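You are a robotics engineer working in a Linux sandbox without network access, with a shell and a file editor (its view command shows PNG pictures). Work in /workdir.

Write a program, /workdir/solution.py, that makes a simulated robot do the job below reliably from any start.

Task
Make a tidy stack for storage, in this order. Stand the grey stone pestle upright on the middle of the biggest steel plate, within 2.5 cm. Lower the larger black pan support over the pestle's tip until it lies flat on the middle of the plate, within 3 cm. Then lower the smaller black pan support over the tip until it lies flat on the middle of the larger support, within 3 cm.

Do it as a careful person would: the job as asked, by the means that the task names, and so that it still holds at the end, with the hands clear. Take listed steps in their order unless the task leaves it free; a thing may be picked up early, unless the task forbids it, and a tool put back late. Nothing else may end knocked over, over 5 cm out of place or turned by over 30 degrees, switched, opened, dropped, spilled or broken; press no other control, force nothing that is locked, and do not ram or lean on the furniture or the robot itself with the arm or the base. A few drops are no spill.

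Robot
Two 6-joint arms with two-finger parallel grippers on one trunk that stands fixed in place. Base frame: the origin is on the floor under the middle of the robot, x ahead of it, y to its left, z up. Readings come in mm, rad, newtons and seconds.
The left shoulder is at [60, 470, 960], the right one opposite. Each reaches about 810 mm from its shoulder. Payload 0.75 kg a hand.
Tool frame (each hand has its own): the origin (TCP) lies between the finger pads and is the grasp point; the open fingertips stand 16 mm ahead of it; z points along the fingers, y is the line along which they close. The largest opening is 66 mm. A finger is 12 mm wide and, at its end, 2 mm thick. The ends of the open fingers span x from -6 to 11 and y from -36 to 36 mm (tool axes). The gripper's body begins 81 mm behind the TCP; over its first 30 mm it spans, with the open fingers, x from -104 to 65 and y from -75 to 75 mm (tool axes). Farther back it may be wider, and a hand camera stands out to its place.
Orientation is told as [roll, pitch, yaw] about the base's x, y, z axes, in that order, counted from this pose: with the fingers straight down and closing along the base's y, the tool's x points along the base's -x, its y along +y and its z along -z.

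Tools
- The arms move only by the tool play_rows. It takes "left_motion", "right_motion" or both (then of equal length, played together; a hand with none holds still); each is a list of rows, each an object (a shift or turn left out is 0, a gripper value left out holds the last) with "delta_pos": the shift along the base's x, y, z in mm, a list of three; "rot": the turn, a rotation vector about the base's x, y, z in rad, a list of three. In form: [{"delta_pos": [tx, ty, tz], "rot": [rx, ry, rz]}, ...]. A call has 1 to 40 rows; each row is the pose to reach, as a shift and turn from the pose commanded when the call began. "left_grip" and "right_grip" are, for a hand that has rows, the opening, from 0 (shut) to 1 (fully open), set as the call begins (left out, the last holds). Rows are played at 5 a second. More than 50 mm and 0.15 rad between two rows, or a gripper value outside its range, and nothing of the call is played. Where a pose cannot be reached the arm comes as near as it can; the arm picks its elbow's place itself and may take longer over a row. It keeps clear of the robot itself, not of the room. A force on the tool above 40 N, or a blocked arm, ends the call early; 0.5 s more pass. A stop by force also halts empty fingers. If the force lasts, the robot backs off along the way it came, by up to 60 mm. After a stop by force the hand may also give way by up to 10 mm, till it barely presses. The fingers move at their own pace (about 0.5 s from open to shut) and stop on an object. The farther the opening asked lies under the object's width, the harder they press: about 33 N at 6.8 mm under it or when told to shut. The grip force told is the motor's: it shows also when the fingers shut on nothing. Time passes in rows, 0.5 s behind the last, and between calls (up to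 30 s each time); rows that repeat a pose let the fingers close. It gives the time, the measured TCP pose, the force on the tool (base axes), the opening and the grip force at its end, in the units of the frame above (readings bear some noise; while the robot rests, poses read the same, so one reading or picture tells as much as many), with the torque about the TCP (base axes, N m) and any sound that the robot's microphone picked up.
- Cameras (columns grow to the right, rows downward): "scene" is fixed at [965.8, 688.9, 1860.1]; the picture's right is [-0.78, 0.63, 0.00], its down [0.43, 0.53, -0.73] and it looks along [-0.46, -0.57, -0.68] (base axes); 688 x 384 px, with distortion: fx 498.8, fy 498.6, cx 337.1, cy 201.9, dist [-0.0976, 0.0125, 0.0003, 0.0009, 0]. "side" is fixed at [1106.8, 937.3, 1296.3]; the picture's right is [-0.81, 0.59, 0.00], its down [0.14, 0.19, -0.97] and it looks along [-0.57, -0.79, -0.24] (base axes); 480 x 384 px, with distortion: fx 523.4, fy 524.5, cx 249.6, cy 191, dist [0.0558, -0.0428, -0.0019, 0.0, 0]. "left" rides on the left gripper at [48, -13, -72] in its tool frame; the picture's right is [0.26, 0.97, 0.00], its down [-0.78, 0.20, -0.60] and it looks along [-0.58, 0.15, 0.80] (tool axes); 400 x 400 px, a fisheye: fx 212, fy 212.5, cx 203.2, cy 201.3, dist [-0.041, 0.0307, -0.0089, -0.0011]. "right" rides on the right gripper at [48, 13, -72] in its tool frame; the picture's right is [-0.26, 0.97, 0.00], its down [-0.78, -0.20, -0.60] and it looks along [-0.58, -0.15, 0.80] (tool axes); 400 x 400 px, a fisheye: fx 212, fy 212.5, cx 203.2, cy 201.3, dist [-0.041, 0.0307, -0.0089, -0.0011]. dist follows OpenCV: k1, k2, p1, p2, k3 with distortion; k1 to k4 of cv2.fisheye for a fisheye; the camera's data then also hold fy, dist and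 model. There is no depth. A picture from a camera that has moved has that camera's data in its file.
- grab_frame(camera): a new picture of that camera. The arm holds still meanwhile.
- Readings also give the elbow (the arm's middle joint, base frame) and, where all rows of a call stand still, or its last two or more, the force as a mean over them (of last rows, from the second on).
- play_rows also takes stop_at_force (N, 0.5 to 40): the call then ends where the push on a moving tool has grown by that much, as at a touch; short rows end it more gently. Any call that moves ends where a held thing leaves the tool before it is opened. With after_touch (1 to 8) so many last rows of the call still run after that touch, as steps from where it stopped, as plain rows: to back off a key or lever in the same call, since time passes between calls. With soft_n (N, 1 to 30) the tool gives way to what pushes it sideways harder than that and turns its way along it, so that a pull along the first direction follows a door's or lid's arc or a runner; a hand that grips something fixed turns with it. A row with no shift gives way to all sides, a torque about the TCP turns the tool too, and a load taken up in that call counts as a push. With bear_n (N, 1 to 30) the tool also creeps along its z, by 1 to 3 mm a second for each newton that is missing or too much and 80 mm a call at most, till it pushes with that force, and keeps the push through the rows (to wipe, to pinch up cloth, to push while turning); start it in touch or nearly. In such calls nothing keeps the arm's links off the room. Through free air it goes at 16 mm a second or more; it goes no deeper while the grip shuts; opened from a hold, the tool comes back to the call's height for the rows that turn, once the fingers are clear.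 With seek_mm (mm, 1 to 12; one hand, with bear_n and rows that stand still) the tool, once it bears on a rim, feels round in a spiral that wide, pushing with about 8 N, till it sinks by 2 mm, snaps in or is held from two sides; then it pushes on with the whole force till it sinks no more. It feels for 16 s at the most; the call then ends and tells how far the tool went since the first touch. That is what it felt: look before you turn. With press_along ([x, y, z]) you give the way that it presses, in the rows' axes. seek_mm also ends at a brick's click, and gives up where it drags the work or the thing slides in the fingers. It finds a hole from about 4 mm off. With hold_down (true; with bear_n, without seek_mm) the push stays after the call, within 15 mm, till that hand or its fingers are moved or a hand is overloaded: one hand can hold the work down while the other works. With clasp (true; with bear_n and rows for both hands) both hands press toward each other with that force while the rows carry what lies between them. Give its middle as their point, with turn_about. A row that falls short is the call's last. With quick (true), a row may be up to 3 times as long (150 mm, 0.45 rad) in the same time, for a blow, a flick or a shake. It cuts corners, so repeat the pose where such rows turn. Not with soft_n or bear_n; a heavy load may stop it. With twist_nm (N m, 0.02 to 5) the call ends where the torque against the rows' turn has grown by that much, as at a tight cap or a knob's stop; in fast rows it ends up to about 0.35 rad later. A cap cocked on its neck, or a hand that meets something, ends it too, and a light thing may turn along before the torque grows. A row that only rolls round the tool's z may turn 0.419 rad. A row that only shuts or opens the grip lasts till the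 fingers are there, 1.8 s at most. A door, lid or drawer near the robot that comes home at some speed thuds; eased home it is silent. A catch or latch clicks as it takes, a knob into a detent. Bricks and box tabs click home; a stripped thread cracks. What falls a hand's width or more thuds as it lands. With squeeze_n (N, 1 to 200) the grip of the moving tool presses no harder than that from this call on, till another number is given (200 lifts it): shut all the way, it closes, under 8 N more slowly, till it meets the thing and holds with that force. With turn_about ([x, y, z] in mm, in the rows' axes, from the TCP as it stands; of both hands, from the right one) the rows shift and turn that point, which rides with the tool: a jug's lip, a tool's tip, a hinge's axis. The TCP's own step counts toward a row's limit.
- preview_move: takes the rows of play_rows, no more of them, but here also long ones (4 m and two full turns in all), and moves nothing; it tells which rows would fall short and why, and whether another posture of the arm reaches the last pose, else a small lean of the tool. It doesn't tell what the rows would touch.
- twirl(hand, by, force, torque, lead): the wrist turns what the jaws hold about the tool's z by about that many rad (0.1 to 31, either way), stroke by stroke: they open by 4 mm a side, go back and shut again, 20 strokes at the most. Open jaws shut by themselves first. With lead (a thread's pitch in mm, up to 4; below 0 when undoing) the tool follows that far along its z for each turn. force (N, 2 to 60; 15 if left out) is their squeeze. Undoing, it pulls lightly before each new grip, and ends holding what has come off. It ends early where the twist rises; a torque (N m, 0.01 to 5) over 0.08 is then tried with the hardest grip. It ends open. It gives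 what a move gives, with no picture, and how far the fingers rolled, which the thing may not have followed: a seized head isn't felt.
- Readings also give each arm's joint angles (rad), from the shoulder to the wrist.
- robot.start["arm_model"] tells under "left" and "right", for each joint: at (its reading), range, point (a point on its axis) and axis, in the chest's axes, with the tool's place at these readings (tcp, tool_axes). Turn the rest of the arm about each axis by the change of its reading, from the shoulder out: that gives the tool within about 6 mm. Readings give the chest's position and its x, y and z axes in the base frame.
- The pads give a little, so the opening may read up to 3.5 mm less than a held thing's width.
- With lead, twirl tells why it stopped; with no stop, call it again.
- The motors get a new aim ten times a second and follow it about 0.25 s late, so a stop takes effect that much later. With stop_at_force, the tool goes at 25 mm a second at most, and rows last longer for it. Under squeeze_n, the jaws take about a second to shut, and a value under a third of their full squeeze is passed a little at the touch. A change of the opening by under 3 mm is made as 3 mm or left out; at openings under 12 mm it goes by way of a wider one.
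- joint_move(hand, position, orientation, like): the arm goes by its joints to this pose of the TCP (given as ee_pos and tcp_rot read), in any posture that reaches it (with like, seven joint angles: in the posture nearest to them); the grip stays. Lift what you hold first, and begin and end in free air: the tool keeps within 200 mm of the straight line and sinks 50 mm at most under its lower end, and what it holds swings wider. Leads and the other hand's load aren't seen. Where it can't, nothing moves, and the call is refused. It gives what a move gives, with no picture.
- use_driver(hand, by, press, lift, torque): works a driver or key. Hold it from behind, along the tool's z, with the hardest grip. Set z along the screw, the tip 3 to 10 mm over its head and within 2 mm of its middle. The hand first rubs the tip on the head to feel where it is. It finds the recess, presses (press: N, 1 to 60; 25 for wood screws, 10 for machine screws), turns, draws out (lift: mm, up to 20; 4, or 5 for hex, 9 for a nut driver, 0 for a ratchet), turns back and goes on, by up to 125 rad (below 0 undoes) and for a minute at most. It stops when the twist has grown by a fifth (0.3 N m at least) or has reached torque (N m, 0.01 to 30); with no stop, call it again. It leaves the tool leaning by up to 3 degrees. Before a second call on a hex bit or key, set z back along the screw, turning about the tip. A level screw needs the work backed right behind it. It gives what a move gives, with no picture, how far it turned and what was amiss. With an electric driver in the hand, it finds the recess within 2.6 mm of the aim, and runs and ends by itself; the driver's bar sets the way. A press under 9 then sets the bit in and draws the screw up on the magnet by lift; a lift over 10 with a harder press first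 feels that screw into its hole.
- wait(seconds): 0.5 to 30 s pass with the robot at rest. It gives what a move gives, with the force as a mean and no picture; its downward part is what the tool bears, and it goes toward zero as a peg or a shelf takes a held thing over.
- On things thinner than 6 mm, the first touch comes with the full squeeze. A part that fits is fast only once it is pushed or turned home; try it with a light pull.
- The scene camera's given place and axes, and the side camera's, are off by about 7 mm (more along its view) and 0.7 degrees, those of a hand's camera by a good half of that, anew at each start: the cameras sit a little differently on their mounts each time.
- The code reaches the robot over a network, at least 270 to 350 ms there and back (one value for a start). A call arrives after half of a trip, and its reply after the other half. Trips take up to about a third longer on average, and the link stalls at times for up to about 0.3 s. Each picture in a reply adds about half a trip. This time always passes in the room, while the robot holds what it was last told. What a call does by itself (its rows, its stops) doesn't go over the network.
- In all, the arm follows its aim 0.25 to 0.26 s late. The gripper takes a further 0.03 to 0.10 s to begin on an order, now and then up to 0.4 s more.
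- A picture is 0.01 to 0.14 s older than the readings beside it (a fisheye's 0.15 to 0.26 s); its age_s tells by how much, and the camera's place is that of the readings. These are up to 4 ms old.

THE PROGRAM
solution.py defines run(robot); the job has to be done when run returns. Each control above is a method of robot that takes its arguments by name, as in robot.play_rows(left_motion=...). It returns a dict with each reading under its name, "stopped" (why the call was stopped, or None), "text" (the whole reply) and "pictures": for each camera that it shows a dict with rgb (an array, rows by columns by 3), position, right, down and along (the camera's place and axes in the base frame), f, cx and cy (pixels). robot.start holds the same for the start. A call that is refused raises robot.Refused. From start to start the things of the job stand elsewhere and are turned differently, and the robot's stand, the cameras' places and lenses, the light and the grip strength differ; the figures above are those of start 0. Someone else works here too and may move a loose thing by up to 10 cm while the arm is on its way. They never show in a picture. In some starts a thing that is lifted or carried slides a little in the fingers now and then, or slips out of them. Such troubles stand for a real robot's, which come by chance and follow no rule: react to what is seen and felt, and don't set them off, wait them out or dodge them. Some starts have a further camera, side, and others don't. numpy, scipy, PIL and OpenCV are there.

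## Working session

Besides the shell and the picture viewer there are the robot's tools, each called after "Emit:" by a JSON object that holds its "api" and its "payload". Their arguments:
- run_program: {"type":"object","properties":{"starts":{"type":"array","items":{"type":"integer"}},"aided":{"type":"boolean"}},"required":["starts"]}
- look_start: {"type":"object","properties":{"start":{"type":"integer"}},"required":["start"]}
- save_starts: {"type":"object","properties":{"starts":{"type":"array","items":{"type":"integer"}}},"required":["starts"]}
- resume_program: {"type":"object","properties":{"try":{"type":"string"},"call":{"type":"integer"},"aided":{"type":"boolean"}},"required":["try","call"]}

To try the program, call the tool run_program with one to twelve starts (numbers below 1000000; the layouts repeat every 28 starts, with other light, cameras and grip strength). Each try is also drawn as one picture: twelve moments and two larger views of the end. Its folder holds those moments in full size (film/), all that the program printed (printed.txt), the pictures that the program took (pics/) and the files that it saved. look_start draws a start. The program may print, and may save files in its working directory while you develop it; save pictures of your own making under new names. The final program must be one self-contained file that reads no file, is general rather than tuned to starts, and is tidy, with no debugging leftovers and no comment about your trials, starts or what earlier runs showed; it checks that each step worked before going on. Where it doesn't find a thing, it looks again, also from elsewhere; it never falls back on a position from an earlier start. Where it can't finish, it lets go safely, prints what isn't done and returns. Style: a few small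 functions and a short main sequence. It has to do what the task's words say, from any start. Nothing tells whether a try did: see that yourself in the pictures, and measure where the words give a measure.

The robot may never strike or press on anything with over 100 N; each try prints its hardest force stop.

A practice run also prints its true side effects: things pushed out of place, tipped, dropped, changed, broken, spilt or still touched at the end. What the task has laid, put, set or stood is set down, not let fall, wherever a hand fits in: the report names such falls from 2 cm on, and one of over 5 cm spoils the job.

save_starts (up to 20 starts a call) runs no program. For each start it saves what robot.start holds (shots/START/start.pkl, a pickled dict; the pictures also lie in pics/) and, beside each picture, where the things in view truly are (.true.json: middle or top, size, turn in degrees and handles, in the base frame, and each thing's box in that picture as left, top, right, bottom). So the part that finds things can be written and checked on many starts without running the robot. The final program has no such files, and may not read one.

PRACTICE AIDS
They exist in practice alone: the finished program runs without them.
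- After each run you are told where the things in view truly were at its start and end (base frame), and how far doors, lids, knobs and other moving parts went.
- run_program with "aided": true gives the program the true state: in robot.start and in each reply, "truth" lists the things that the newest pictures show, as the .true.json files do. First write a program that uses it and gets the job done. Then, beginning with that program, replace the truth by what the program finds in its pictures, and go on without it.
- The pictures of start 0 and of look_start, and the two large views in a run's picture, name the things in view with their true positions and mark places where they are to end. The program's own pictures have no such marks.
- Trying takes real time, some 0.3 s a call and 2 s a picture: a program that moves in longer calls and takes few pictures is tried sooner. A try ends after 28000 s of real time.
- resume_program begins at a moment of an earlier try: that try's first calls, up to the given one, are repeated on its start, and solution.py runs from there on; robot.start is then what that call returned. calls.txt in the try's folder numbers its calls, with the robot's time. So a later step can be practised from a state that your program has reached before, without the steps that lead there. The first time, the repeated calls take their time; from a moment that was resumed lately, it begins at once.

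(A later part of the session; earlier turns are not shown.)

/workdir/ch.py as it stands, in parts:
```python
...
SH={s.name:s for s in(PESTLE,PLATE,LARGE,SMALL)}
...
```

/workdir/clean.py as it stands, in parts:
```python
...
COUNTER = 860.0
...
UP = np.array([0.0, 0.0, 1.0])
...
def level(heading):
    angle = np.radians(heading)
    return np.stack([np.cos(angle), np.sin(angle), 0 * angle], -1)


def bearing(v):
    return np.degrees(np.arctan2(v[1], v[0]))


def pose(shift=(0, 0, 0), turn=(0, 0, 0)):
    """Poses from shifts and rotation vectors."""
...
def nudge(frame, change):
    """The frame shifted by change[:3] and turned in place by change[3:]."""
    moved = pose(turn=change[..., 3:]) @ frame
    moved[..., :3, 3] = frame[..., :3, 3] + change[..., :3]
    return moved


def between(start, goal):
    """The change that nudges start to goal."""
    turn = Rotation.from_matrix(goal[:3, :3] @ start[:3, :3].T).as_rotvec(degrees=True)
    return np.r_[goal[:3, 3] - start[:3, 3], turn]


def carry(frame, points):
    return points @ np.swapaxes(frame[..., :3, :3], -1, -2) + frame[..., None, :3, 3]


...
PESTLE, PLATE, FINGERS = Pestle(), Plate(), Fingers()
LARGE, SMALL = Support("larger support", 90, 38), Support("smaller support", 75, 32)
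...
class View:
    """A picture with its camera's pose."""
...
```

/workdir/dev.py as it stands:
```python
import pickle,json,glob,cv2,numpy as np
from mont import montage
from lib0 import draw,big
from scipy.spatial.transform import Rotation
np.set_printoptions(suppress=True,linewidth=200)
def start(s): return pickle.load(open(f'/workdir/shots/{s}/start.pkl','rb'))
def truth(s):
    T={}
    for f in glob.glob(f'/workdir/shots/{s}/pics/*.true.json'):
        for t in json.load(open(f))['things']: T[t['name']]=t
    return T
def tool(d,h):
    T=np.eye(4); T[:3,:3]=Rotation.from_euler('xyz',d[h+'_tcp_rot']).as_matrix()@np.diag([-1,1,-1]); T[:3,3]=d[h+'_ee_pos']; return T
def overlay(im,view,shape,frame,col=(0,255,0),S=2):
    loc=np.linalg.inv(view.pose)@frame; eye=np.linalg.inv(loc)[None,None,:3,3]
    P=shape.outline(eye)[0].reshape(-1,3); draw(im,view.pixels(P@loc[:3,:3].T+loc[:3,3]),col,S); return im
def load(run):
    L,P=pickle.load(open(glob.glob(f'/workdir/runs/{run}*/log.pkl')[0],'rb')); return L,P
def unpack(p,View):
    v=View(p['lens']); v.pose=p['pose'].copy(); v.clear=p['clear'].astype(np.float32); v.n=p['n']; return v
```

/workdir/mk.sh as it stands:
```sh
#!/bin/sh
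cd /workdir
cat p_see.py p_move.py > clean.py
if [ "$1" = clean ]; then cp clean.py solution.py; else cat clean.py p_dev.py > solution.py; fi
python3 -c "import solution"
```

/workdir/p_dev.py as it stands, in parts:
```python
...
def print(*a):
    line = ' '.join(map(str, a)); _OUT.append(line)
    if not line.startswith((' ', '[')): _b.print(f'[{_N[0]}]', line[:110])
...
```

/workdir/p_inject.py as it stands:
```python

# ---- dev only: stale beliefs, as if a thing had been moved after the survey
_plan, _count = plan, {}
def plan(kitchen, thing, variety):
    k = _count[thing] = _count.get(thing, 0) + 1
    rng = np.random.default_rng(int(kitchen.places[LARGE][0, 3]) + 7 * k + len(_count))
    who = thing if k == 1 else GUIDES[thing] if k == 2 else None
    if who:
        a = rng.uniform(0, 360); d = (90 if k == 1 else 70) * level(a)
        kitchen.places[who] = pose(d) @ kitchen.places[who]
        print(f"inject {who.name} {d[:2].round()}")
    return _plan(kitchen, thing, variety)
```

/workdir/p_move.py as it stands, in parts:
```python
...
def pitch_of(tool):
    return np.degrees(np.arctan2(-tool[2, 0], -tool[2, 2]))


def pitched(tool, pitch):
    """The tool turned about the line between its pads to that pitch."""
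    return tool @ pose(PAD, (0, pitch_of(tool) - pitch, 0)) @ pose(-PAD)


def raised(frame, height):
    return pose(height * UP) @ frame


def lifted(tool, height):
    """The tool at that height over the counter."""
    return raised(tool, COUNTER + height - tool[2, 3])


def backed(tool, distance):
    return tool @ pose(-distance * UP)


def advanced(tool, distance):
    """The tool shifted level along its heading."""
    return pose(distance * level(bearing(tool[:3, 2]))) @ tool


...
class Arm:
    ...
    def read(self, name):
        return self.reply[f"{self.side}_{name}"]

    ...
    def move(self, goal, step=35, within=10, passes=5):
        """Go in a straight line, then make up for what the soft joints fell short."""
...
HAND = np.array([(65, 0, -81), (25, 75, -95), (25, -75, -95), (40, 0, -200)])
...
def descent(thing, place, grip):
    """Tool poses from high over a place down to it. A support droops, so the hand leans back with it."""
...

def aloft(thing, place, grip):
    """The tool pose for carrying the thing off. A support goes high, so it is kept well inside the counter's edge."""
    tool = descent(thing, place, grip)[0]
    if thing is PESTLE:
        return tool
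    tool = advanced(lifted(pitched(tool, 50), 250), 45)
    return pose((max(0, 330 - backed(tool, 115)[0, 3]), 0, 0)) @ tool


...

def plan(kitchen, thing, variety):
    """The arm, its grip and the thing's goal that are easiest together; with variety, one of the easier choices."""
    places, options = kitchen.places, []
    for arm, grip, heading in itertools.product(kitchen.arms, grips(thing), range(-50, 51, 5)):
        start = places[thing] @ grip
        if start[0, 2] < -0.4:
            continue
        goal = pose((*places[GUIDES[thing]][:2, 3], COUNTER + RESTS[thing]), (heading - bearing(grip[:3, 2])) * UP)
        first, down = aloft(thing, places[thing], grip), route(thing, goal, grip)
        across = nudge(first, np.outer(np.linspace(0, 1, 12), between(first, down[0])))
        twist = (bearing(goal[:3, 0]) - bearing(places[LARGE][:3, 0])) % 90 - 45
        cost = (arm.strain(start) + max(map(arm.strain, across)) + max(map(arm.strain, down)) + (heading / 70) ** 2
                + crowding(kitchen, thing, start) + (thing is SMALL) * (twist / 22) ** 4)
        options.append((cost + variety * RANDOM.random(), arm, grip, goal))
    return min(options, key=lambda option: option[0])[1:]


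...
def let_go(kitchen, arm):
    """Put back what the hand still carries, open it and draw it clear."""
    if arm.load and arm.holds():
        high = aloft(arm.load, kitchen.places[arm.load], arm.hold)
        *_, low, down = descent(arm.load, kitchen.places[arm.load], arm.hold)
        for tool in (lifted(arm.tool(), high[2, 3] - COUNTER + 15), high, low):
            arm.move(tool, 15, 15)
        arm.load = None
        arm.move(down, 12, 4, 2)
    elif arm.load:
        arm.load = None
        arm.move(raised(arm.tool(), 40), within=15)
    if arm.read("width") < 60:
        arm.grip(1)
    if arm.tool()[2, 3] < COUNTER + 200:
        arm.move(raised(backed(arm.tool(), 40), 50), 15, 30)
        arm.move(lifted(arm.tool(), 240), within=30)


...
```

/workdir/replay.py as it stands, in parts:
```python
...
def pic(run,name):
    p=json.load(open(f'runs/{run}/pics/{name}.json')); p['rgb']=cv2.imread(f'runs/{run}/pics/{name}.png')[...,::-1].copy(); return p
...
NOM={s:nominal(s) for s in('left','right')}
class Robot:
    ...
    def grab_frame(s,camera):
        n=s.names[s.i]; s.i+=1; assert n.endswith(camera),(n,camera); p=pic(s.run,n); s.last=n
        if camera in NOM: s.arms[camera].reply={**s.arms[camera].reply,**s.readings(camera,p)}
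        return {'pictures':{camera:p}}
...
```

Emit:
{"api": "run_program", "payload": {"starts": [70000,70001,70002,70003,70004,70005,70006,70007,70024,70025,70026,70027]}}

```text
start 70000: the program ran to its end; ended at 342 s after 152 calls; force stops 0; side effects: none; picture: runs/023_start70000/film.png
truly, at the start (base frame, mm): stone pestle middle [392.0, 122.0, 936.0], turned -16.0 degrees; steel dinner plate middle [570.0, 10.0, 872.0], turned 90.0 degrees; middle pan support middle [425.0, -334.0, 878.0], turned -90.0 degrees; near pan support middle [461.0, 263.0, 878.0], turned 3.0 degrees; fourth top prep drawer middle [440.0, 165.0, 717.0], slid to 0.0 (shut 0.0, open 290.0); sweet lime half middle [635.0, 205.0, 878.0], turned -90.0 degrees; fifth top prep drawer middle [440.0, -305.0, 717.0], slid to 0.0 (shut 0.0, open 290.0)
truly, at the end (base frame, mm): stone pestle middle [567.0, 9.0, 940.0], turned -41.0 degrees; steel dinner plate middle [570.0, 10.0, 872.0], turned 90.0 degrees; middle pan support middle [566.0, 13.0, 882.0], turned -22.0 degrees; near pan support middle [571.0, 19.0, 914.0], turned -65.0 degrees; mustard seed tumbler middle [600.0, -390.0, 895.0], turned -90.0 degrees; sweet lime half middle [635.0, 205.0, 878.0], turned -90.0 degrees; sweet lime half middle [645.0, 270.0, 878.0], turned -90.0 degrees; fruit plate middle [660.0, 235.0, 869.0], turned -90.0 degrees; spice box lid middle [700.0, -230.0, 932.0], turned -90.0 degrees; stone mortar middle [650.0, 490.0, 903.0], turned -90.0 degrees
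truly, parts that move: fourth top prep drawer slides from 0 (shut) to 290 (open) mm: 0 at the start, 0 to 0 on the way, 0 at the end; fifth top prep drawer slides from 0 (shut) to 290 (open) mm: 0 at the start, 0 to 0 on the way, 0 at the end; coconut scraper crank turns from 0 (shut) to 360 (open) degrees: 0 at the start, 0 to 0 on the way, 0 at the end; fourth middle prep drawer slides from 0 (shut) to 290 (open) mm: 0 at the start, 0 to 0 on the way, 0 at the end
The stack is complete.

start 70001: the program ran to its end; ended at 414 s after 179 calls; force stops 0; side effects: none; picture: runs/023_start70001/film.png
truly, at the start (base frame, mm): stone pestle middle [335.0, 133.0, 936.0], turned -77.0 degrees; steel dinner plate middle [570.0, 10.0, 872.0], turned 90.0 degrees; middle pan support middle [448.0, -277.0, 878.0], turned 0.0 degrees; near pan support middle [413.0, 305.0, 878.0], turned -8.0 degrees; fourth top prep drawer middle [440.0, 165.0, 717.0], slid to 0.0 (shut 0.0, open 290.0); sweet lime half middle [635.0, 205.0, 878.0], turned -90.0 degrees
truly, at the end (base frame, mm): stone pestle middle [570.0, 7.0, 940.0], turned -108.0 degrees; steel dinner plate middle [570.0, 10.0, 872.0], turned 90.0 degrees; middle pan support middle [570.0, 7.0, 882.0], turned -21.0 degrees; near pan support middle [564.0, 8.0, 914.0], turned -64.0 degrees; mustard seed tumbler middle [600.0, -390.0, 895.0], turned -90.0 degrees; sweet lime half middle [635.0, 205.0, 878.0], turned -90.0 degrees; sweet lime half middle [645.0, 270.0, 878.0], turned -90.0 degrees; spice box lid middle [700.0, -230.0, 932.0], turned -90.0 degrees
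truly, parts that move: fourth top prep drawer slides from 0 (shut) to 290 (open) mm: 0 at the start, 0 to 0 on the way, 0 at the end; fifth top prep drawer slides from 0 (shut) to 290 (open) mm: 0 at the start, 0 to 0 on the way, 0 at the end; coconut scraper crank turns from 0 (shut) to 360 (open) degrees: 0 at the start, 0 to 0 on the way, 0 at the end; fifth middle prep drawer slides from 0 (shut) to 290 (open) mm: 0 at the start, 0 to 0 on the way, 0 at the end; third top prep drawer slides from 0 (shut) to 290 (open) mm: 0 at the start, 0 to 0 on the way, 0 at the end
Setback: the larger support is not seen in the hand
The stack is complete.

start 70002: the program ran to its end; ended at 344 s after 153 calls; force stops 0; side effects: none; picture: runs/023_start70002/film.png
truly, at the start (base frame, mm): stone pestle middle [378.0, 122.0, 936.0], turned 140.0 degrees; steel dinner plate middle [570.0, 10.0, 872.0], turned 90.0 degrees; middle pan support middle [438.0, -371.0, 878.0], turned -174.0 degrees; near pan support middle [385.0, 308.0, 878.0], turned 3.0 degrees; fourth top prep drawer middle [440.0, 165.0, 717.0], slid to 0.0 (shut 0.0, open 290.0); fifth top prep drawer middle [440.0, -305.0, 717.0], slid to 0.0 (shut 0.0, open 290.0); mustard seed tumbler middle [600.0, -390.0, 895.0], turned -90.0 degrees; spice box lid middle [700.0, -230.0, 932.0], turned -90.0 degrees; sweet lime half middle [635.0, 205.0, 878.0], turned -90.0 degrees; round spice box middle [700.0, -230.0, 888.0], turned -90.0 degrees
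truly, at the end (base frame, mm): stone pestle middle [565.0, 12.0, 940.0], turned 114.0 degrees; steel dinner plate middle [570.0, 10.0, 872.0], turned 90.0 degrees; middle pan support middle [564.0, 12.0, 882.0], turned -110.0 degrees; near pan support middle [562.0, 10.0, 914.0], turned -59.0 degrees; mustard seed tumbler middle [600.0, -390.0, 895.0], turned -90.0 degrees; sweet lime half middle [635.0, 205.0, 878.0], turned -90.0 degrees; sweet lime half middle [645.0, 270.0, 878.0], turned -90.0 degrees; fifth top prep drawer middle [440.0, -305.0, 717.0], slid to 0.0 (shut 0.0, open 290.0)
truly, parts that move: fourth top prep drawer slides from 0 (shut) to 290 (open) mm: 0 at the start, 0 to 0 on the way, 0 at the end; fifth top prep drawer slides from 0 (shut) to 290 (open) mm: 0 at the start, 0 to 0 on the way, 0 at the end; coconut scraper crank turns from 0 (shut) to 360 (open) degrees: 0 at the start, 0 to 0 on the way, 0 at the end; fifth middle prep drawer slides from 0 (shut) to 290 (open) mm: 0 at the start, 0 to 0 on the way, 0 at the end; third top prep drawer slides from 0 (shut) to 290 (open) mm: 0 at the start, 0 to 0 on the way, 0 at the end; fourth middle prep drawer slides from 0 (shut) to 290 (open) mm: 0 at the start, 0 to 0 on the way, 0 at the end
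The stack is complete.

start 70003: the program ran to its end; ended at 395 s after 181 calls; force stops 0; side effects: none; picture: runs/023_start70003/film.png
truly, at the start (base frame, mm): stone pestle middle [340.0, 104.0, 936.0], turned -75.0 degrees; steel dinner plate middle [570.0, 60.0, 872.0], turned 90.0 degrees; middle pan support middle [419.0, -309.0, 878.0], turned 40.0 degrees; near pan support middle [434.0, 499.0, 878.0], turned -76.0 degrees; fourth top prep drawer middle [440.0, 215.0, 717.0], slid to 0.0 (shut 0.0, open 290.0); sweet lime half middle [635.0, 255.0, 878.0], turned -90.0 degrees; sweet lime half middle [645.0, 320.0, 878.0], turned -90.0 degrees; fruit plate middle [660.0, 285.0, 869.0], turned -90.0 degrees; fifth top prep drawer middle [440.0, -255.0, 717.0], slid to 0.0 (shut 0.0, open 290.0)
truly, at the end (base frame, mm): stone pestle middle [573.0, 60.0, 940.0], turned -93.0 degrees; steel dinner plate middle [570.0, 60.0, 872.0], turned 90.0 degrees; middle pan support middle [571.0, 59.0, 882.0], turned 80.0 degrees; near pan support middle [572.0, 61.0, 914.0], turned -55.0 degrees; mustard seed tumbler middle [600.0, -340.0, 895.0], turned -90.0 degrees; sweet lime half middle [635.0, 255.0, 878.0], turned -90.0 degrees; sweet lime half middle [645.0, 320.0, 878.0], turned -90.0 degrees; fruit plate middle [660.0, 285.0, 869.0], turned -90.0 degrees; spice box lid middle [700.0, -180.0, 932.0], turned -90.0 degrees
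truly, parts that move: fourth top prep drawer slides from 0 (shut) to 290 (open) mm: 0 at the start, 0 to 0 on the way, 0 at the end; fifth top prep drawer slides from 0 (shut) to 290 (open) mm: 0 at the start, 0 to 0 on the way, 0 at the end; coconut scraper crank turns from 0 (shut) to 360 (open) degrees: 0 at the start, 0 to 0 on the way, 0 at the end; fifth middle prep drawer slides from 0 (shut) to 290 (open) mm: 0 at the start, 0 to 0 on the way, 0 at the end; third top prep drawer slides from 0 (shut) to 290 (open) mm: 0 at the start, 0 to 0 on the way, 0 at the end
Setback: stopped in row 8 (left hand): the held thing left the tool; the commanded pose is now the measured one
The stack is complete.

start 70004: the program ran to its end; ended at 333 s after 149 calls; force stops 0; side effects: none; picture: runs/023_start70004/film.png
truly, at the start (base frame, mm): stone pestle middle [323.0, 125.0, 936.0], turned -99.0 degrees; steel dinner plate middle [570.0, 10.0, 872.0], turned 90.0 degrees; middle pan support middle [417.0, -330.0, 878.0], turned 176.0 degrees; near pan support middle [391.0, 321.0, 878.0], turned 133.0 degrees; fourth top prep drawer middle [440.0, 165.0, 717.0], slid to 0.0 (shut 0.0, open 290.0); sweet lime half middle [635.0, 205.0, 878.0], turned -90.0 degrees; fifth top prep drawer middle [440.0, -305.0, 717.0], slid to 0.0 (shut 0.0, open 290.0)
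truly, at the end (base frame, mm): stone pestle middle [569.0, 14.0, 940.0], turned -124.0 degrees; steel dinner plate middle [570.0, 10.0, 872.0], turned 90.0 degrees; middle pan support middle [569.0, 14.0, 882.0], turned -111.0 degrees; near pan support middle [569.0, 13.0, 914.0], turned -150.0 degrees; mustard seed tumbler middle [600.0, -390.0, 895.0], turned -90.0 degrees; sweet lime half middle [635.0, 205.0, 878.0], turned -90.0 degrees; spice box lid middle [700.0, -230.0, 932.0], turned -90.0 degrees; sweet lime half middle [645.0, 270.0, 878.0], turned -90.0 degrees; fruit plate middle [660.0, 235.0, 869.0], turned -90.0 degrees
truly, parts that move: fourth top prep drawer slides from 0 (shut) to 290 (open) mm: 0 at the start, 0 to 0 on the way, 0 at the end; fifth top prep drawer slides from 0 (shut) to 290 (open) mm: 0 at the start, 0 to 0 on the way, 0 at the end; coconut scraper crank turns from 0 (shut) to 360 (open) degrees: 0 at the start, 0 to 0 on the way, 0 at the end
The stack is complete.

start 70005: the program ran to its end; ended at 387 s after 170 calls; force stops 0; side effects: none; picture: runs/023_start70005/film.png
truly, at the start (base frame, mm): stone pestle middle [395.0, -17.0, 936.0], turned -33.0 degrees; steel dinner plate middle [620.0, -40.0, 872.0], turned 90.0 degrees; middle pan support middle [503.0, -398.0, 878.0], turned -177.0 degrees; near pan support middle [419.0, 291.0, 878.0], turned -89.0 degrees; fourth top prep drawer middle [490.0, 115.0, 717.0], slid to 0.0 (shut 0.0, open 290.0); fifth top prep drawer middle [490.0, -355.0, 717.0], slid to 0.0 (shut 0.0, open 290.0)
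truly, at the end (base frame, mm): stone pestle middle [619.0, -43.0, 940.0], turned -8.0 degrees; steel dinner plate middle [620.0, -40.0, 872.0], turned 90.0 degrees; middle pan support middle [619.0, -42.0, 882.0], turned -115.0 degrees; near pan support middle [620.0, -39.0, 914.0], turned -169.0 degrees; mustard seed tumbler middle [650.0, -440.0, 895.0], turned -90.0 degrees; fifth top prep drawer middle [490.0, -355.0, 717.0], slid to 0.0 (shut 0.0, open 290.0)
truly, parts that move: fourth top prep drawer slides from 0 (shut) to 290 (open) mm: 0 at the start, 0 to 0 on the way, 0 at the end; fifth top prep drawer slides from 0 (shut) to 290 (open) mm: 0 at the start, 0 to 0 on the way, 0 at the end; coconut scraper crank turns from 0 (shut) to 360 (open) degrees: 0 at the start, 0 to 0 on the way, 0 at the end; fifth middle prep drawer slides from 0 (shut) to 290 (open) mm: 0 at the start, 0 to 0 on the way, 0 at the end; third top prep drawer slides from 0 (shut) to 290 (open) mm: 0 at the start, 0 to 0 on the way, 0 at the end; fourth middle prep drawer slides from 0 (shut) to 290 (open) mm: 0 at the start, 0 to 0 on the way, 0 at the end
Setback: stopped in row 5 (right hand): the held thing left the tool; the commanded pose is now the measured one
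The stack is complete.

start 70006: the program ran to its end; ended at 325 s after 148 calls; force stops 0; side effects: none; picture: runs/023_start70006/film.png
truly, at the start (base frame, mm): stone pestle middle [389.0, 25.0, 936.0], turned -92.0 degrees; steel dinner plate middle [570.0, 10.0, 872.0], turned 90.0 degrees; middle pan support middle [420.0, -257.0, 878.0], turned 168.0 degrees; near pan support middle [447.0, 407.0, 878.0], turned 78.0 degrees; fourth top prep drawer middle [440.0, 165.0, 717.0], slid to 0.0 (shut 0.0, open 290.0); sweet lime half middle [635.0, 205.0, 878.0], turned -90.0 degrees; fifth top prep drawer middle [440.0, -305.0, 717.0], slid to 0.0 (shut 0.0, open 290.0)
truly, at the end (base frame, mm): stone pestle middle [570.0, 11.0, 940.0], turned -119.0 degrees; steel dinner plate middle [570.0, 10.0, 872.0], turned 90.0 degrees; middle pan support middle [572.0, 10.0, 882.0], turned -109.0 degrees; near pan support middle [567.0, 12.0, 914.0], turned 25.0 degrees; mustard seed tumbler middle [600.0, -390.0, 895.0], turned -90.0 degrees; sweet lime half middle [635.0, 205.0, 878.0], turned -90.0 degrees; sweet lime half middle [645.0, 270.0, 878.0], turned -90.0 degrees; spice box lid middle [700.0, -230.0, 932.0], turned -90.0 degrees; fruit plate middle [660.0, 235.0, 869.0], turned -90.0 degrees
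truly, parts that move: fourth top prep drawer slides from 0 (shut) to 290 (open) mm: 0 at the start, 0 to 0 on the way, 0 at the end; fifth top prep drawer slides from 0 (shut) to 290 (open) mm: 0 at the start, 0 to 0 on the way, 0 at the end; coconut scraper crank turns from 0 (shut) to 360 (open) degrees: 0 at the start, 0 to 0 on the way, 0 at the end; third top prep drawer slides from 0 (shut) to 290 (open) mm: 0 at the start, 0 to 0 on the way, 0 at the end
The stack is complete.

start 70007: the program ran to its end; ended at 369 s after 162 calls; force stops 0; side effects: none; picture: runs/023_start70007/film.png
truly, at the start (base frame, mm): stone pestle middle [321.0, 238.0, 936.0], turned 47.0 degrees; steel dinner plate middle [570.0, 10.0, 872.0], turned 90.0 degrees; middle pan support middle [398.0, -315.0, 878.0], turned -46.0 degrees; near pan support middle [478.0, 422.0, 878.0], turned 92.0 degrees; fourth top prep drawer middle [440.0, 165.0, 717.0], slid to 0.0 (shut 0.0, open 290.0); sweet lime half middle [635.0, 205.0, 878.0], turned -90.0 degrees; fifth top prep drawer middle [440.0, -305.0, 717.0], slid to 0.0 (shut 0.0, open 290.0)
truly, at the end (base frame, mm): stone pestle middle [571.0, 10.0, 940.0], turned 20.0 degrees; steel dinner plate middle [570.0, 10.0, 872.0], turned 90.0 degrees; middle pan support middle [571.0, 8.0, 882.0], turned -110.0 degrees; near pan support middle [572.0, 13.0, 914.0], turned 115.0 degrees; mustard seed tumbler middle [600.0, -390.0, 895.0], turned -90.0 degrees; sweet lime half middle [635.0, 205.0, 878.0], turned -90.0 degrees; sweet lime half middle [645.0, 270.0, 878.0], turned -90.0 degrees; fifth top prep drawer middle [440.0, -305.0, 717.0], slid to 0.0 (shut 0.0, open 290.0); fruit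 plate middle [660.0, 235.0, 869.0], turned -90.0 degrees; spice box lid middle [700.0, -230.0, 932.0], turned -90.0 degrees
truly, parts that move: fourth top prep drawer slides from 0 (shut) to 290 (open) mm: 0 at the start, 0 to 0 on the way, 0 at the end; fifth top prep drawer slides from 0 (shut) to 290 (open) mm: 0 at the start, 0 to 0 on the way, 0 at the end; coconut scraper crank turns from 0 (shut) to 360 (open) degrees: 0 at the start, 0 to 0 on the way, 0 at the end; fifth middle prep drawer slides from 0 (shut) to 290 (open) mm: 0 at the start, 0 to 0 on the way, 0 at the end
Setback: stopped in row 9 (right hand): the held thing left the tool; the commanded pose is now the measured one
The stack is complete.

start 70024: the program ran to its end; ended at 339 s after 149 calls; force stops 0; side effects: none; picture: runs/023_start70024/film.png
truly, at the start (base frame, mm): stone pestle middle [324.0, 3.0, 936.0], turned 106.0 degrees; steel dinner plate middle [570.0, -40.0, 872.0], turned 90.0 degrees; middle pan support middle [424.0, -424.0, 878.0], turned 143.0 degrees; near pan support middle [365.0, 284.0, 878.0], turned -176.0 degrees; mustard seed tumbler middle [600.0, -440.0, 895.0], turned -90.0 degrees; fifth top prep drawer middle [440.0, -355.0, 717.0], slid to 0.0 (shut 0.0, open 290.0); fourth top prep drawer middle [440.0, 115.0, 717.0], slid to 0.0 (shut 0.0, open 290.0); spice box lid middle [700.0, -280.0, 932.0], turned -90.0 degrees; sweet lime half middle [635.0, 155.0, 878.0], turned -90.0 degrees; round spice box middle [700.0, -280.0, 888.0], turned -90.0 degrees; sweet lime half middle [645.0, 220.0, 878.0], turned -90.0 degrees; fruit plate middle [660.0, 185.0, 869.0], turned -90.0 degrees
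truly, at the end (base frame, mm): stone pestle middle [567.0, -38.0, 940.0], turned 128.0 degrees; steel dinner plate middle [570.0, -40.0, 872.0], turned 90.0 degrees; middle pan support middle [569.0, -39.0, 882.0], turned -125.0 degrees; near pan support middle [571.0, -34.0, 914.0], turned 106.0 degrees; mustard seed tumbler middle [600.0, -440.0, 895.0], turned -90.0 degrees; sweet lime half middle [645.0, 220.0, 878.0], turned -90.0 degrees; sweet lime half middle [635.0, 155.0, 878.0], turned -90.0 degrees; spice box lid middle [700.0, -280.0, 932.0], turned -90.0 degrees; stone mortar middle [650.0, 440.0, 903.0], turned -90.0 degrees; fruit plate middle [660.0, 185.0, 869.0], turned -90.0 degrees
truly, parts that move: fifth top prep drawer slides from 0 (shut) to 290 (open) mm: 0 at the start, 0 to 0 on the way, 0 at the end; fourth top prep drawer slides from 0 (shut) to 290 (open) mm: 0 at the start, 0 to 0 on the way, 0 at the end; coconut scraper crank turns from 0 (shut) to 360 (open) degrees: 0 at the start, 0 to 0 on the way, 0 at the end; third top prep drawer slides from 0 (shut) to 290 (open) mm: 0 at the start, 0 to 0 on the way, 0 at the end; fourth middle prep drawer slides from 0 (shut) to 290 (open) mm: 0 at the start, 0 to 0 on the way, 0 at the end
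The stack is complete.

start 70025: the program ran to its end; ended at 344 s after 159 calls; force stops 0; side effects: none; picture: runs/023_start70025/film.png
truly, at the start (base frame, mm): stone pestle middle [441.0, 285.0, 936.0], turned 45.0 degrees; steel dinner plate middle [570.0, 60.0, 872.0], turned 90.0 degrees; middle pan support middle [441.0, -234.0, 878.0], turned 18.0 degrees; near pan support middle [433.0, 470.0, 878.0], turned 92.0 degrees; fourth top prep drawer middle [440.0, 215.0, 717.0], slid to 0.0 (shut 0.0, open 290.0); sweet lime half middle [635.0, 255.0, 878.0], turned -90.0 degrees; sweet lime half middle [645.0, 320.0, 878.0], turned -90.0 degrees; fruit plate middle [660.0, 285.0, 869.0], turned -90.0 degrees; fifth top prep drawer middle [440.0, -255.0, 717.0], slid to 0.0 (shut 0.0, open 290.0)
truly, at the end (base frame, mm): stone pestle middle [572.0, 59.0, 940.0], turned 29.0 degrees; steel dinner plate middle [570.0, 60.0, 872.0], turned 90.0 degrees; middle pan support middle [570.0, 61.0, 882.0], turned 76.0 degrees; near pan support middle [573.0, 60.0, 914.0], turned 125.0 degrees; mustard seed tumbler middle [600.0, -340.0, 895.0], turned -90.0 degrees; sweet lime half middle [635.0, 255.0, 878.0], turned -90.0 degrees; sweet lime half middle [645.0, 320.0, 878.0], turned -90.0 degrees; fifth top prep drawer middle [440.0, -255.0, 717.0], slid to 0.0 (shut 0.0, open 290.0); fruit plate middle [660.0, 285.0, 869.0], turned -90.0 degrees; spice box lid middle [700.0, -180.0, 932.0], turned -90.0 degrees
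truly, parts that move: fourth top prep drawer slides from 0 (shut) to 290 (open) mm: 0 at the start, 0 to 0 on the way, 0 at the end; fifth top prep drawer slides from 0 (shut) to 290 (open) mm: 0 at the start, 0 to 0 on the way, 0 at the end; coconut scraper crank turns from 0 (shut) to 360 (open) degrees: 0 at the start, 0 to 0 on the way, 0 at the end
The stack is complete.

start 70026: the program ran to its end; ended at 412 s after 150 calls; force stops 0; side effects: support near on the floor; picture: runs/023_start70026/film.png
truly, at the start (base frame, mm): stone pestle middle [361.0, -37.0, 936.0], turned -60.0 degrees; steel dinner plate middle [570.0, -40.0, 872.0], turned 90.0 degrees; middle pan support middle [396.0, -364.0, 878.0], turned 116.0 degrees; near pan support middle [405.0, 265.0, 878.0], turned 1.0 degrees; fourth top prep drawer middle [440.0, 115.0, 717.0], slid to 0.0 (shut 0.0, open 290.0); sweet lime half middle [635.0, 155.0, 878.0], turned -90.0 degrees; fifth top prep drawer middle [440.0, -355.0, 717.0], slid to 0.0 (shut 0.0, open 290.0); mustard seed tumbler middle [600.0, -440.0, 895.0], turned -90.0 degrees; spice box lid middle [700.0, -280.0, 932.0], turned -90.0 degrees; sweet lime half middle [645.0, 220.0, 878.0], turned -90.0 degrees
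truly, at the end (base frame, mm): stone pestle middle [569.0, -37.0, 940.0], turned -41.0 degrees; steel dinner plate middle [570.0, -40.0, 872.0], turned 90.0 degrees; middle pan support middle [571.0, -37.0, 882.0], turned 145.0 degrees; near pan support middle [103.0, 541.0, 18.0], turned -24.0 degrees; mustard seed tumbler middle [600.0, -440.0, 895.0], turned -90.0 degrees; sweet lime half middle [645.0, 220.0, 878.0], turned -90.0 degrees; sweet lime half middle [635.0, 155.0, 878.0], turned -90.0 degrees; spice box lid middle [700.0, -280.0, 932.0], turned -90.0 degrees; stone mortar middle [650.0, 440.0, 903.0], turned -90.0 degrees; fruit plate middle [660.0, 185.0, 869.0], turned -90.0 degrees
truly, parts that move: fourth top prep drawer slides from 0 (shut) to 290 (open) mm: 0 at the start, 0 to 0 on the way, 0 at the end; fifth top prep drawer slides from 0 (shut) to 290 (open) mm: 0 at the start, 0 to 0 on the way, 0 at the end; coconut scraper crank turns from 0 (shut) to 360 (open) degrees: 0 at the start, 0 to 0 on the way, 0 at the end; fifth middle prep drawer slides from 0 (shut) to 290 (open) mm: 0 at the start, 0 to 0 on the way, 0 at the end; fourth middle prep drawer slides from 0 (shut) to 290 (open) mm: 0 at the start, 0 to 0 on the way, 0 at the end; third top prep drawer slides from 0 (shut) to 290 (open) mm: 0 at the start, 0 to 0 on the way, 0 at the end
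Setback: stopped in row 9 (left hand): the held thing left the tool; the commanded pose is now the measured one
Setback: stopped in row 13 (left hand): the held thing left the tool; the commanded pose is now the measured one
Giving up: the smaller support is not in sight
Not done: smaller support

start 70027: the program ran to its end; ended at 372 s after 165 calls; force stops 0; side effects: none; picture: runs/023_start70027/film.png
truly, at the start (base frame, mm): stone pestle middle [384.0, 185.0, 936.0], turned 1.0 degrees; steel dinner plate middle [570.0, 60.0, 872.0], turned 90.0 degrees; middle pan support middle [392.0, -297.0, 878.0], turned 176.0 degrees; near pan support middle [417.0, 311.0, 878.0], turned -86.0 degrees; fourth top prep drawer middle [440.0, 215.0, 717.0], slid to 0.0 (shut 0.0, open 290.0); sweet lime half middle [635.0, 255.0, 878.0], turned -90.0 degrees; sweet lime half middle [645.0, 320.0, 878.0], turned -90.0 degrees; fruit plate middle [660.0, 285.0, 869.0], turned -90.0 degrees
truly, at the end (base frame, mm): stone pestle middle [568.0, 62.0, 940.0], turned -9.0 degrees; steel dinner plate middle [570.0, 60.0, 872.0], turned 90.0 degrees; middle pan support middle [565.0, 63.0, 882.0], turned -100.0 degrees; near pan support middle [565.0, 60.0, 914.0], turned -144.0 degrees; mustard seed tumbler middle [600.0, -340.0, 895.0], turned -90.0 degrees; sweet lime half middle [635.0, 255.0, 878.0], turned -90.0 degrees; sweet lime half middle [645.0, 320.0, 878.0], turned -90.0 degrees; fifth top prep drawer middle [440.0, -255.0, 717.0], slid to 0.0 (shut 0.0, open 290.0); fruit plate middle [660.0, 285.0, 869.0], turned -90.0 degrees; spice box lid middle [700.0, -180.0, 932.0], turned -90.0 degrees
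truly, parts that move: fourth top prep drawer slides from 0 (shut) to 290 (open) mm: 0 at the start, 0 to 0 on the way, 0 at the end; fifth top prep drawer slides from 0 (shut) to 290 (open) mm: 0 at the start, 0 to 0 on the way, 0 at the end; coconut scraper crank turns from 0 (shut) to 360 (open) degrees: 0 at the start, 0 to 0 on the way, 0 at the end; fourth middle prep drawer slides from 0 (shut) to 290 (open) mm: 0 at the start, 0 to 0 on the way, 0 at the end
Setback: stopped in row 12 (left hand): the held thing left the tool; the commanded pose is now the measured one
The stack is complete.
```

```bash
cd /workdir && sed -n '112,135p' runs/023_start70026/calls.txt | tr '\n' ';'; ls runs/023_start70026/film; cat > cams.py <<'E'
from replay import *
run=sys.argv[1]; lo,hi=int(sys.argv[2]),int(sys.argv[3])
for f in sorted(glob.glob(f'runs/{run}/pics/*.png')):
    n=os.path.basename(f)[:-4]; h=n[4:]
    if lo<=int(n[:3])<=hi:
        if h in NOM:
            T=View(pic(run,n)).pose@inv(NOM[h]); print(n,T[:3,3],'h%.0f p%.0f'%(bearing(T[:3,2]),pitch_of(T)))
        else: print(n)
E
python3 cams.py 023_start70026 105 150
```

```text
112 286.5 s grab_frame;113 291.0 s play_rows;114 291.4 s grab_frame;115 294.6 s play_rows;116 295.0 s grab_frame;117 300.4 s play_rows;118 303.7 s play_rows;119 305.2 s play_rows;120 308.1 s play_rows;121 308.5 s grab_frame;122 309.1 s grab_frame;123 310.4 s grab_frame;124 316.7 s play_rows;125 318.2 s play_rows;126 321.0 s play_rows;127 325.7 s play_rows;128 326.1 s grab_frame;129 326.6 s grab_frame;130 328.2 s grab_frame;131 342.8 s play_rows;132 345.6 s play_rows;133 346.1 s grab_frame;134 346.6 s grab_frame;135 348.1 s grab_frame;00_0s.png
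01_40s.png
02_71s.png
03_93s.png
04_114s.png
05_161s.png
06_180s.png
07_240s.png
08_287s.png
09_326s.png
10_390s.png
11_412s.png
112_scene
113_left [ 321.3  271.9 1124.1] h-64 p10
114_right [ 315.4 -269.  1141.6] h65 p10
117_left [ 297.2  164.2 1064.4] h44 p44
119_left [354.8 219.8 952. ] h49 p61
121_left [369.  239.  894.9] h49 p61
130_scene
131_left [ 316.1  280.5 1133.8] h-50 p9
132_right [ 314.  -270.4 1144.2] h65 p10
134_left [ 301.7  175.9 1064.7] h43 p44
137_left [355.9 231.5 950.8] h48 p61
139_left [371.8 252.3 895. ] h48 p62
145_scene
146_left [ 408.5  280.6 1109.8] h49 p50
147_right [ 313.8 -270.1 1143.7] h65 p10
```

View /workdir/runs/023_start70026/film.png

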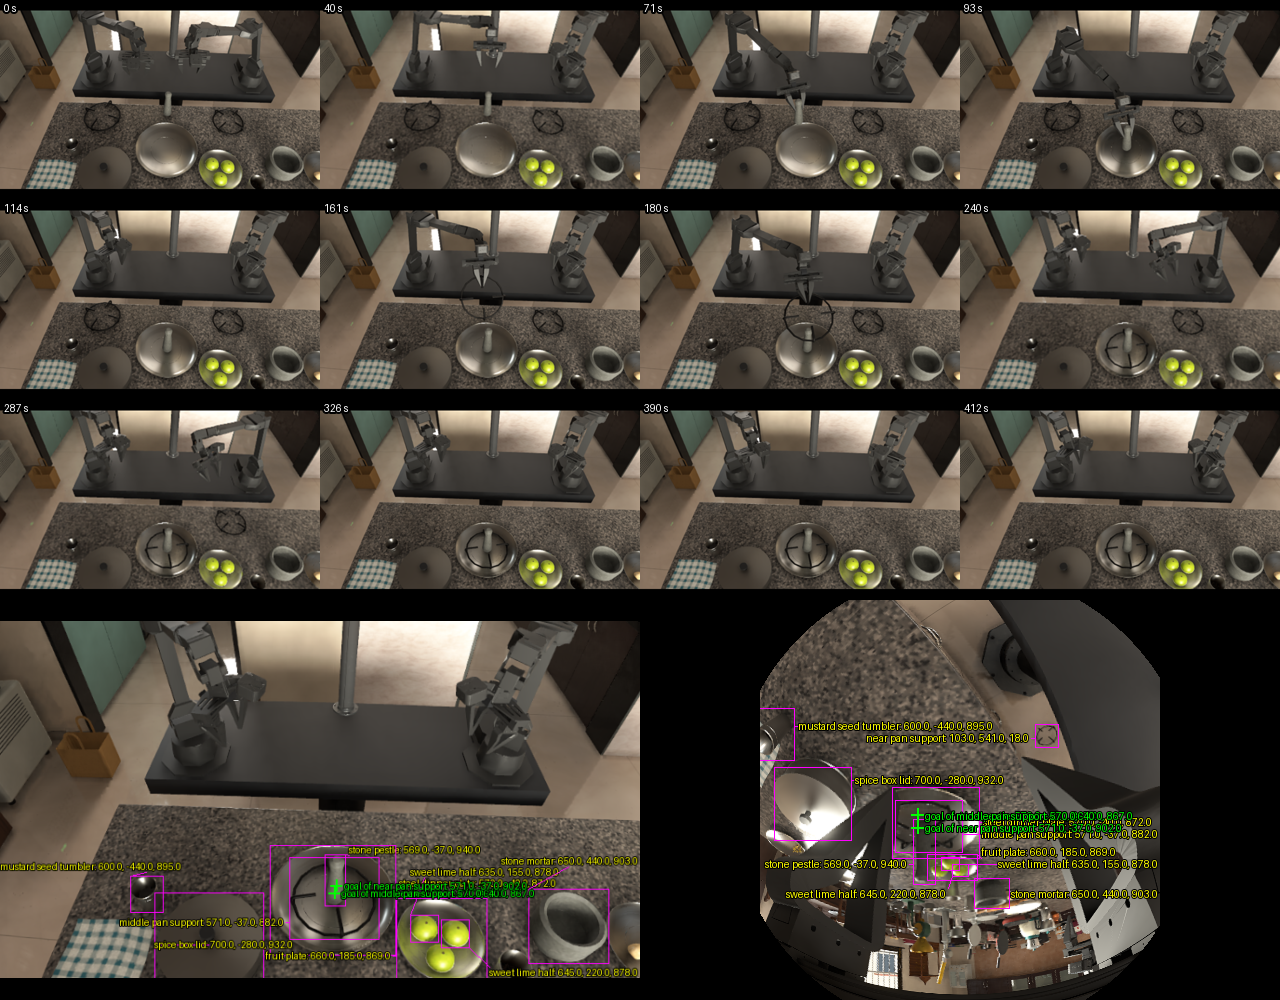

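```bash
cd /workdir && cat > solution.py <<'E'
def run(robot):
    def show(r):
        print(r.get('time_s'), r.get('left_ee_pos'), r.get('left_tcp_rot'), [(t['centre'], t['tilt']) for t in r.get('truth') or [] if t['name'] == 'near pan support'])
    show(robot.start); print(robot.start['text'][-400:])
    for cam in ('scene', 'left', 'scene'):
        show(robot.grab_frame(camera=cam))
E
```

```text
(no output)
```

Emit:
{"api": "resume_program", "payload": {"try": "023_start70026", "call": 124, "aided": true}}

```text
start 70026: the program ran to its end; ended at 319 s after 3 calls; force stops 0; side effects: support near on the floor; picture: runs/024_start70026/film.png
truly, at the start (base frame, mm): stone pestle middle [361.0, -37.0, 936.0], turned -60.0 degrees; steel dinner plate middle [570.0, -40.0, 872.0], turned 90.0 degrees; middle pan support middle [396.0, -364.0, 878.0], turned 116.0 degrees; near pan support middle [405.0, 265.0, 878.0], turned 1.0 degrees; fourth top prep drawer middle [440.0, 115.0, 717.0], slid to 0.0 (shut 0.0, open 290.0); sweet lime half middle [635.0, 155.0, 878.0], turned -90.0 degrees; fifth top prep drawer middle [440.0, -355.0, 717.0], slid to 0.0 (shut 0.0, open 290.0); mustard seed tumbler middle [600.0, -440.0, 895.0], turned -90.0 degrees; spice box lid middle [700.0, -280.0, 932.0], turned -90.0 degrees; sweet lime half middle [645.0, 220.0, 878.0], turned -90.0 degrees
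truly, at the end (base frame, mm): stone pestle middle [569.0, -37.0, 940.0], turned -41.0 degrees; steel dinner plate middle [570.0, -40.0, 872.0], turned 90.0 degrees; middle pan support middle [571.0, -37.0, 882.0], turned 145.0 degrees; near pan support middle [103.0, 541.0, 18.0], turned -24.0 degrees; sweet lime half middle [635.0, 155.0, 878.0], turned -90.0 degrees; sweet lime half middle [645.0, 220.0, 878.0], turned -90.0 degrees; fruit plate middle [660.0, 185.0, 869.0], turned -90.0 degrees; sweet lime half middle [700.0, 180.0, 878.0], turned -90.0 degrees; mustard seed tumbler middle [600.0, -440.0, 895.0], turned -90.0 degrees; coffee bean tumbler middle [740.0, 300.0, 898.0], turned -90.0 degrees; spice box lid middle [700.0, -280.0, 932.0], turned -90.0 degrees; fifth top prep drawer middle [440.0, -355.0, 717.0], slid to 0.0 (shut 0.0, open 290.0)
truly, parts that move: fourth top prep drawer slides from 0 (shut) to 290 (open) mm: 0 at the start, 0 to 0 on the way, 0 at the end; fifth top prep drawer slides from 0 (shut) to 290 (open) mm: 0 at the start, 0 to 0 on the way, 0 at the end; coconut scraper crank turns from 0 (shut) to 360 (open) degrees: 0 at the start, 0 to 0 on the way, 0 at the end; fifth middle prep drawer slides from 0 (shut) to 290 (open) mm: 0 at the start, 0 to 0 on the way, 0 at the end; third top prep drawer slides from 0 (shut) to 290 (open) mm: 0 at the start, 0 to 0 on the way, 0 at the end; fourth middle prep drawer slides from 0 (shut) to 290 (open) mm: 0 at the start, 0 to 0 on the way, 0 at the end
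316.7 [413.8, 131.0, 1114.2] [0.033, -0.833, -0.08] [([170.0, 437.0, 93.0], 108)]
: 0.1
right_joint angles: [0.611, -0.192, 0.0, 1.513, 0.089, 1.663, -0.291]
right_elbow: [60.8, -468.9, 1266.2]
left joints allow a turn about the tool's z of: [4.189, -1.92]
chest position: [0.1, 0.0, 959.9]
chest axes: [[1.0, 0.0, 0.0], [0.0, 1.0, 0.0], [0.0, 0.0, 1.0]]
heard: thud, thud, thud
stopped in row 13 (left hand): the held thing left the tool; the commanded pose is now the measured one
None None None [([103.0, 539.0, 24.0], 176)]
None None None [([103.0, 541.0, 18.0], 180)]
None None None [([103.0, 541.0, 18.0], 180)]
```

```bash
cd /workdir && cp bak/solution_023.py solution.py && ls -d runs/024* && ls runs/024*/pics | tail -12
```

```text
runs/024_start70026
154_scene.json
154_scene.png
155_left.json
155_left.png
156_scene.json
156_scene.png
```

```bash
cd /workdir && cmp solution.py bak/solution_023.py && cp p_move.py bak/p_move_023.py && python3 - <<'E'
s=open('p_move.py').read()
def rep(a,b):
    global s
    assert s.count(a)==1,a
    s=s.replace(a,b)
old=s[s.index("def aloft("):s.index("def plan(")]
new='''def carrying(thing, tool):
    """The tool at the pitch and height for carrying: low, with its camera looking down on the counter."""
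    return tool if thing is PESTLE else lifted(pitched(tool, 50), 100 + thing.radius)


def aloft(thing, place, grip):
    """The tool pose for carrying the thing off; a support is kept well inside the counter's edge."""
    tool = carrying(thing, descent(thing, place, grip)[0])
    if thing is PESTLE:
        return tool
    tool = advanced(tool, 45)
    return pose((max(0, 330 - backed(tool, 115)[0, 3]), 0, 0)) @ tool


def route(thing, goal, grip):
    """The descent to the goal, after a stop short of it, where a support is raised over the pestle's height."""
    way = descent(thing, goal, grip)
    short = advanced(way[0], -120)
    return [short, *way] if thing is PESTLE else [carrying(thing, short), short, *way]


'''
rep(old,new)
rep('''        high = aloft(arm.load, kitchen.places[arm.load], arm.hold)
        *_, low, down = descent(arm.load, kitchen.places[arm.load], arm.hold)
        for tool in (lifted(arm.tool(), high[2, 3] - COUNTER + 15), high, low):
            arm.move(tool, 15, 15)
''','''        top, *_, low, down = descent(arm.load, kitchen.places[arm.load], arm.hold)
        over, height = aloft(arm.load, kitchen.places[arm.load], arm.hold), top[2, 3] - COUNTER
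        for tool in (lifted(arm.tool(), height + 15), lifted(over, height), low):
            arm.move(tool, 15, 15)
''')
open('p_move.py','w').write(s)
E
./mk.sh; awk 'length>120' clean.py; (python3 pl.py 0 0; python3 pl.py 0 1) | grep -o 's[0-9]\.[0-9]' | sort | uniq -c | tr '\n' ' '; cat > clr.py <<'E'
import sys; from dev import *; from clean import *
import types
NM={'stone pestle': PESTLE, 'steel dinner plate': PLATE, 'middle pan support': LARGE, 'near pan support': SMALL}
def mkarm(side):
    a=Arm.__new__(Arm); a.side=side; a.sign=1 if side=='left' else -1; a.shoulder=np.array([60,470*a.sign,960]); return a
CL=[(30,-400,35,72),(130,-240,104,92),(90,225,92,45),(80,480,70,88)]
def gap(P,x,y,r,h): return np.maximum(np.hypot(P[:,0]-x,P[:,1]-y)-r,P[:,2]-860-h).min()
rng=np.random.default_rng(1); J=float(sys.argv[1]); out=[]
for s in range(0,28,int(sys.argv[2])):
    T=truth(s); k=types.SimpleNamespace(arms=[mkarm('left'),mkarm('right')],places={})
    for n,sh in NM.items():
        c=np.array(T[n]['centre'][:2])+(J*level(rng.uniform(0,360))[:2] if sh is not PLATE else 0)
        k.places[sh]=pose((*c,860),(T[n]['yaw']+45)*UP)
    k.places[PESTLE]=raised(k.places[PLATE],4); px,py=k.places[PLATE][:2,3]
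    for th in (LARGE,SMALL):
        arm,grip,goal=plan(k,th,0); res=[]
        for droop in (18,38):
            hold=pitched(grip,62+droop); W=[aloft(th,k.places[th],hold),*route(th,goal,hold)[:3]]; g=[]
            for a,b in zip(W,W[1:]):
                A=nudge(a,np.outer(np.linspace(0,1,25),between(a,b))); P=np.vstack([*carry(A@inv(hold),th.core),*carry(A,HAND)])
                g.append(gap(P,px,py,20,158))
                if len(g)==1: g+=[min(gap(P,px+x,py+y,r,h) for x,y,r,h in CL),gap(P,px,py,135,45)]
            res.append(g)
        out.append(np.min(res,0)); k.places[th]=goal
out=np.array(out); print('pestle carry, clutter, plate, pestle rise, pestle over: min',out.min(0).round(),'med',np.median(out,0).round())
E
echo; python3 clr.py 0 1; python3 clr.py 100 2
```

```text
     46 s0.0       5 s0.1       1 s0.2       5 s0.3      15 s0.5       1 s1.2       7 s1.3       1 s1.5       1 s2.4       2 s3.0 
pestle carry, clutter, plate, pestle rise, pestle over: min [29. 24. 14. 18. 18.] med [35. 54. 14. 23. 21.]
pestle carry, clutter, plate, pestle rise, pestle over: min [29. -7. 14. 18. 18.] med [35. 54. 14. 23. 21.]
```

```bash
cd /workdir && cat > st1.py <<'E'
from ch import *
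R=[]
for pat in sys.argv[1:]:
  for f in sorted(glob.glob(f'runs/{pat}*/log.pkl')):
    L,P=pickle.load(open(f,'rb')); k=0; w=66; pe=None
    for i,e in enumerate(L):
        if e[0]=='call':
            for t in e[4].get('truth') or []:
                if t['name']=='stone pestle': pe=t['centre']
            if e[2]=='play_rows':
                side='left' if 'left_motion' in e[3] else 'right'; w=e[4][side+'_width']
                if e[3].get(side+'_grip')==0: k=0
        if e[0]=='fit' and e[2] in SH and 'support' in e[2] and len(e[3])==3 and 3<w<20 and L[i-1][0]=='locate':
            k+=1
            if k==2 and e[7]:
                t=e[7][0]; sh=SH[e[2]]; c=np.array(t['centre']); d=np.hypot(*(c-pe)[:2])
                R.append((d-sh.radius*np.cos(np.radians(t['tilt'])),c[2]-860-sh.radius*np.sin(np.radians(t['tilt']))-14,t['tilt'],c[0]))
R=np.array(R); print(len(R),'near edge to pestle axis, lowest point, tilt, x'); print(np.percentile(R,[0,5,50,95,100],axis=0))
E
python3 st1.py 018 021
```

```text
36 near edge to pestle axis, lowest point, tilt, x
[[ 56. 118.  34. 427.]
 [ 62. 127.  36. 427.]
 [ 78. 145.  40. 440.]
 [ 95. 161.  46. 453.]
 [102. 168.  49. 460.]]
```

```bash
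cd /workdir && sed -i 's/lifted(pitched(tool, 50), 100 + thing.radius)/lifted(pitched(tool, 50), 110 + thing.radius)/' p_move.py && ./mk.sh && sed -i 's/who = thing if k == 1 else GUIDES\[thing\] if k == 2 else None/who = GUIDES[thing] if k == 1 and thing is not PESTLE and int(kitchen.places[SMALL][1, 3]) > 440 else None/; s/(90 if k == 1 else 70)/40/' p_inject.py && cat p_inject.py >> solution.py && python3 -c "import solution" && python3 clr.py 0 2
```

```text
pestle carry, clutter, plate, pestle rise, pestle over: min [29. 36. 24. 18. 18.] med [35. 56. 24. 23. 21.]
```

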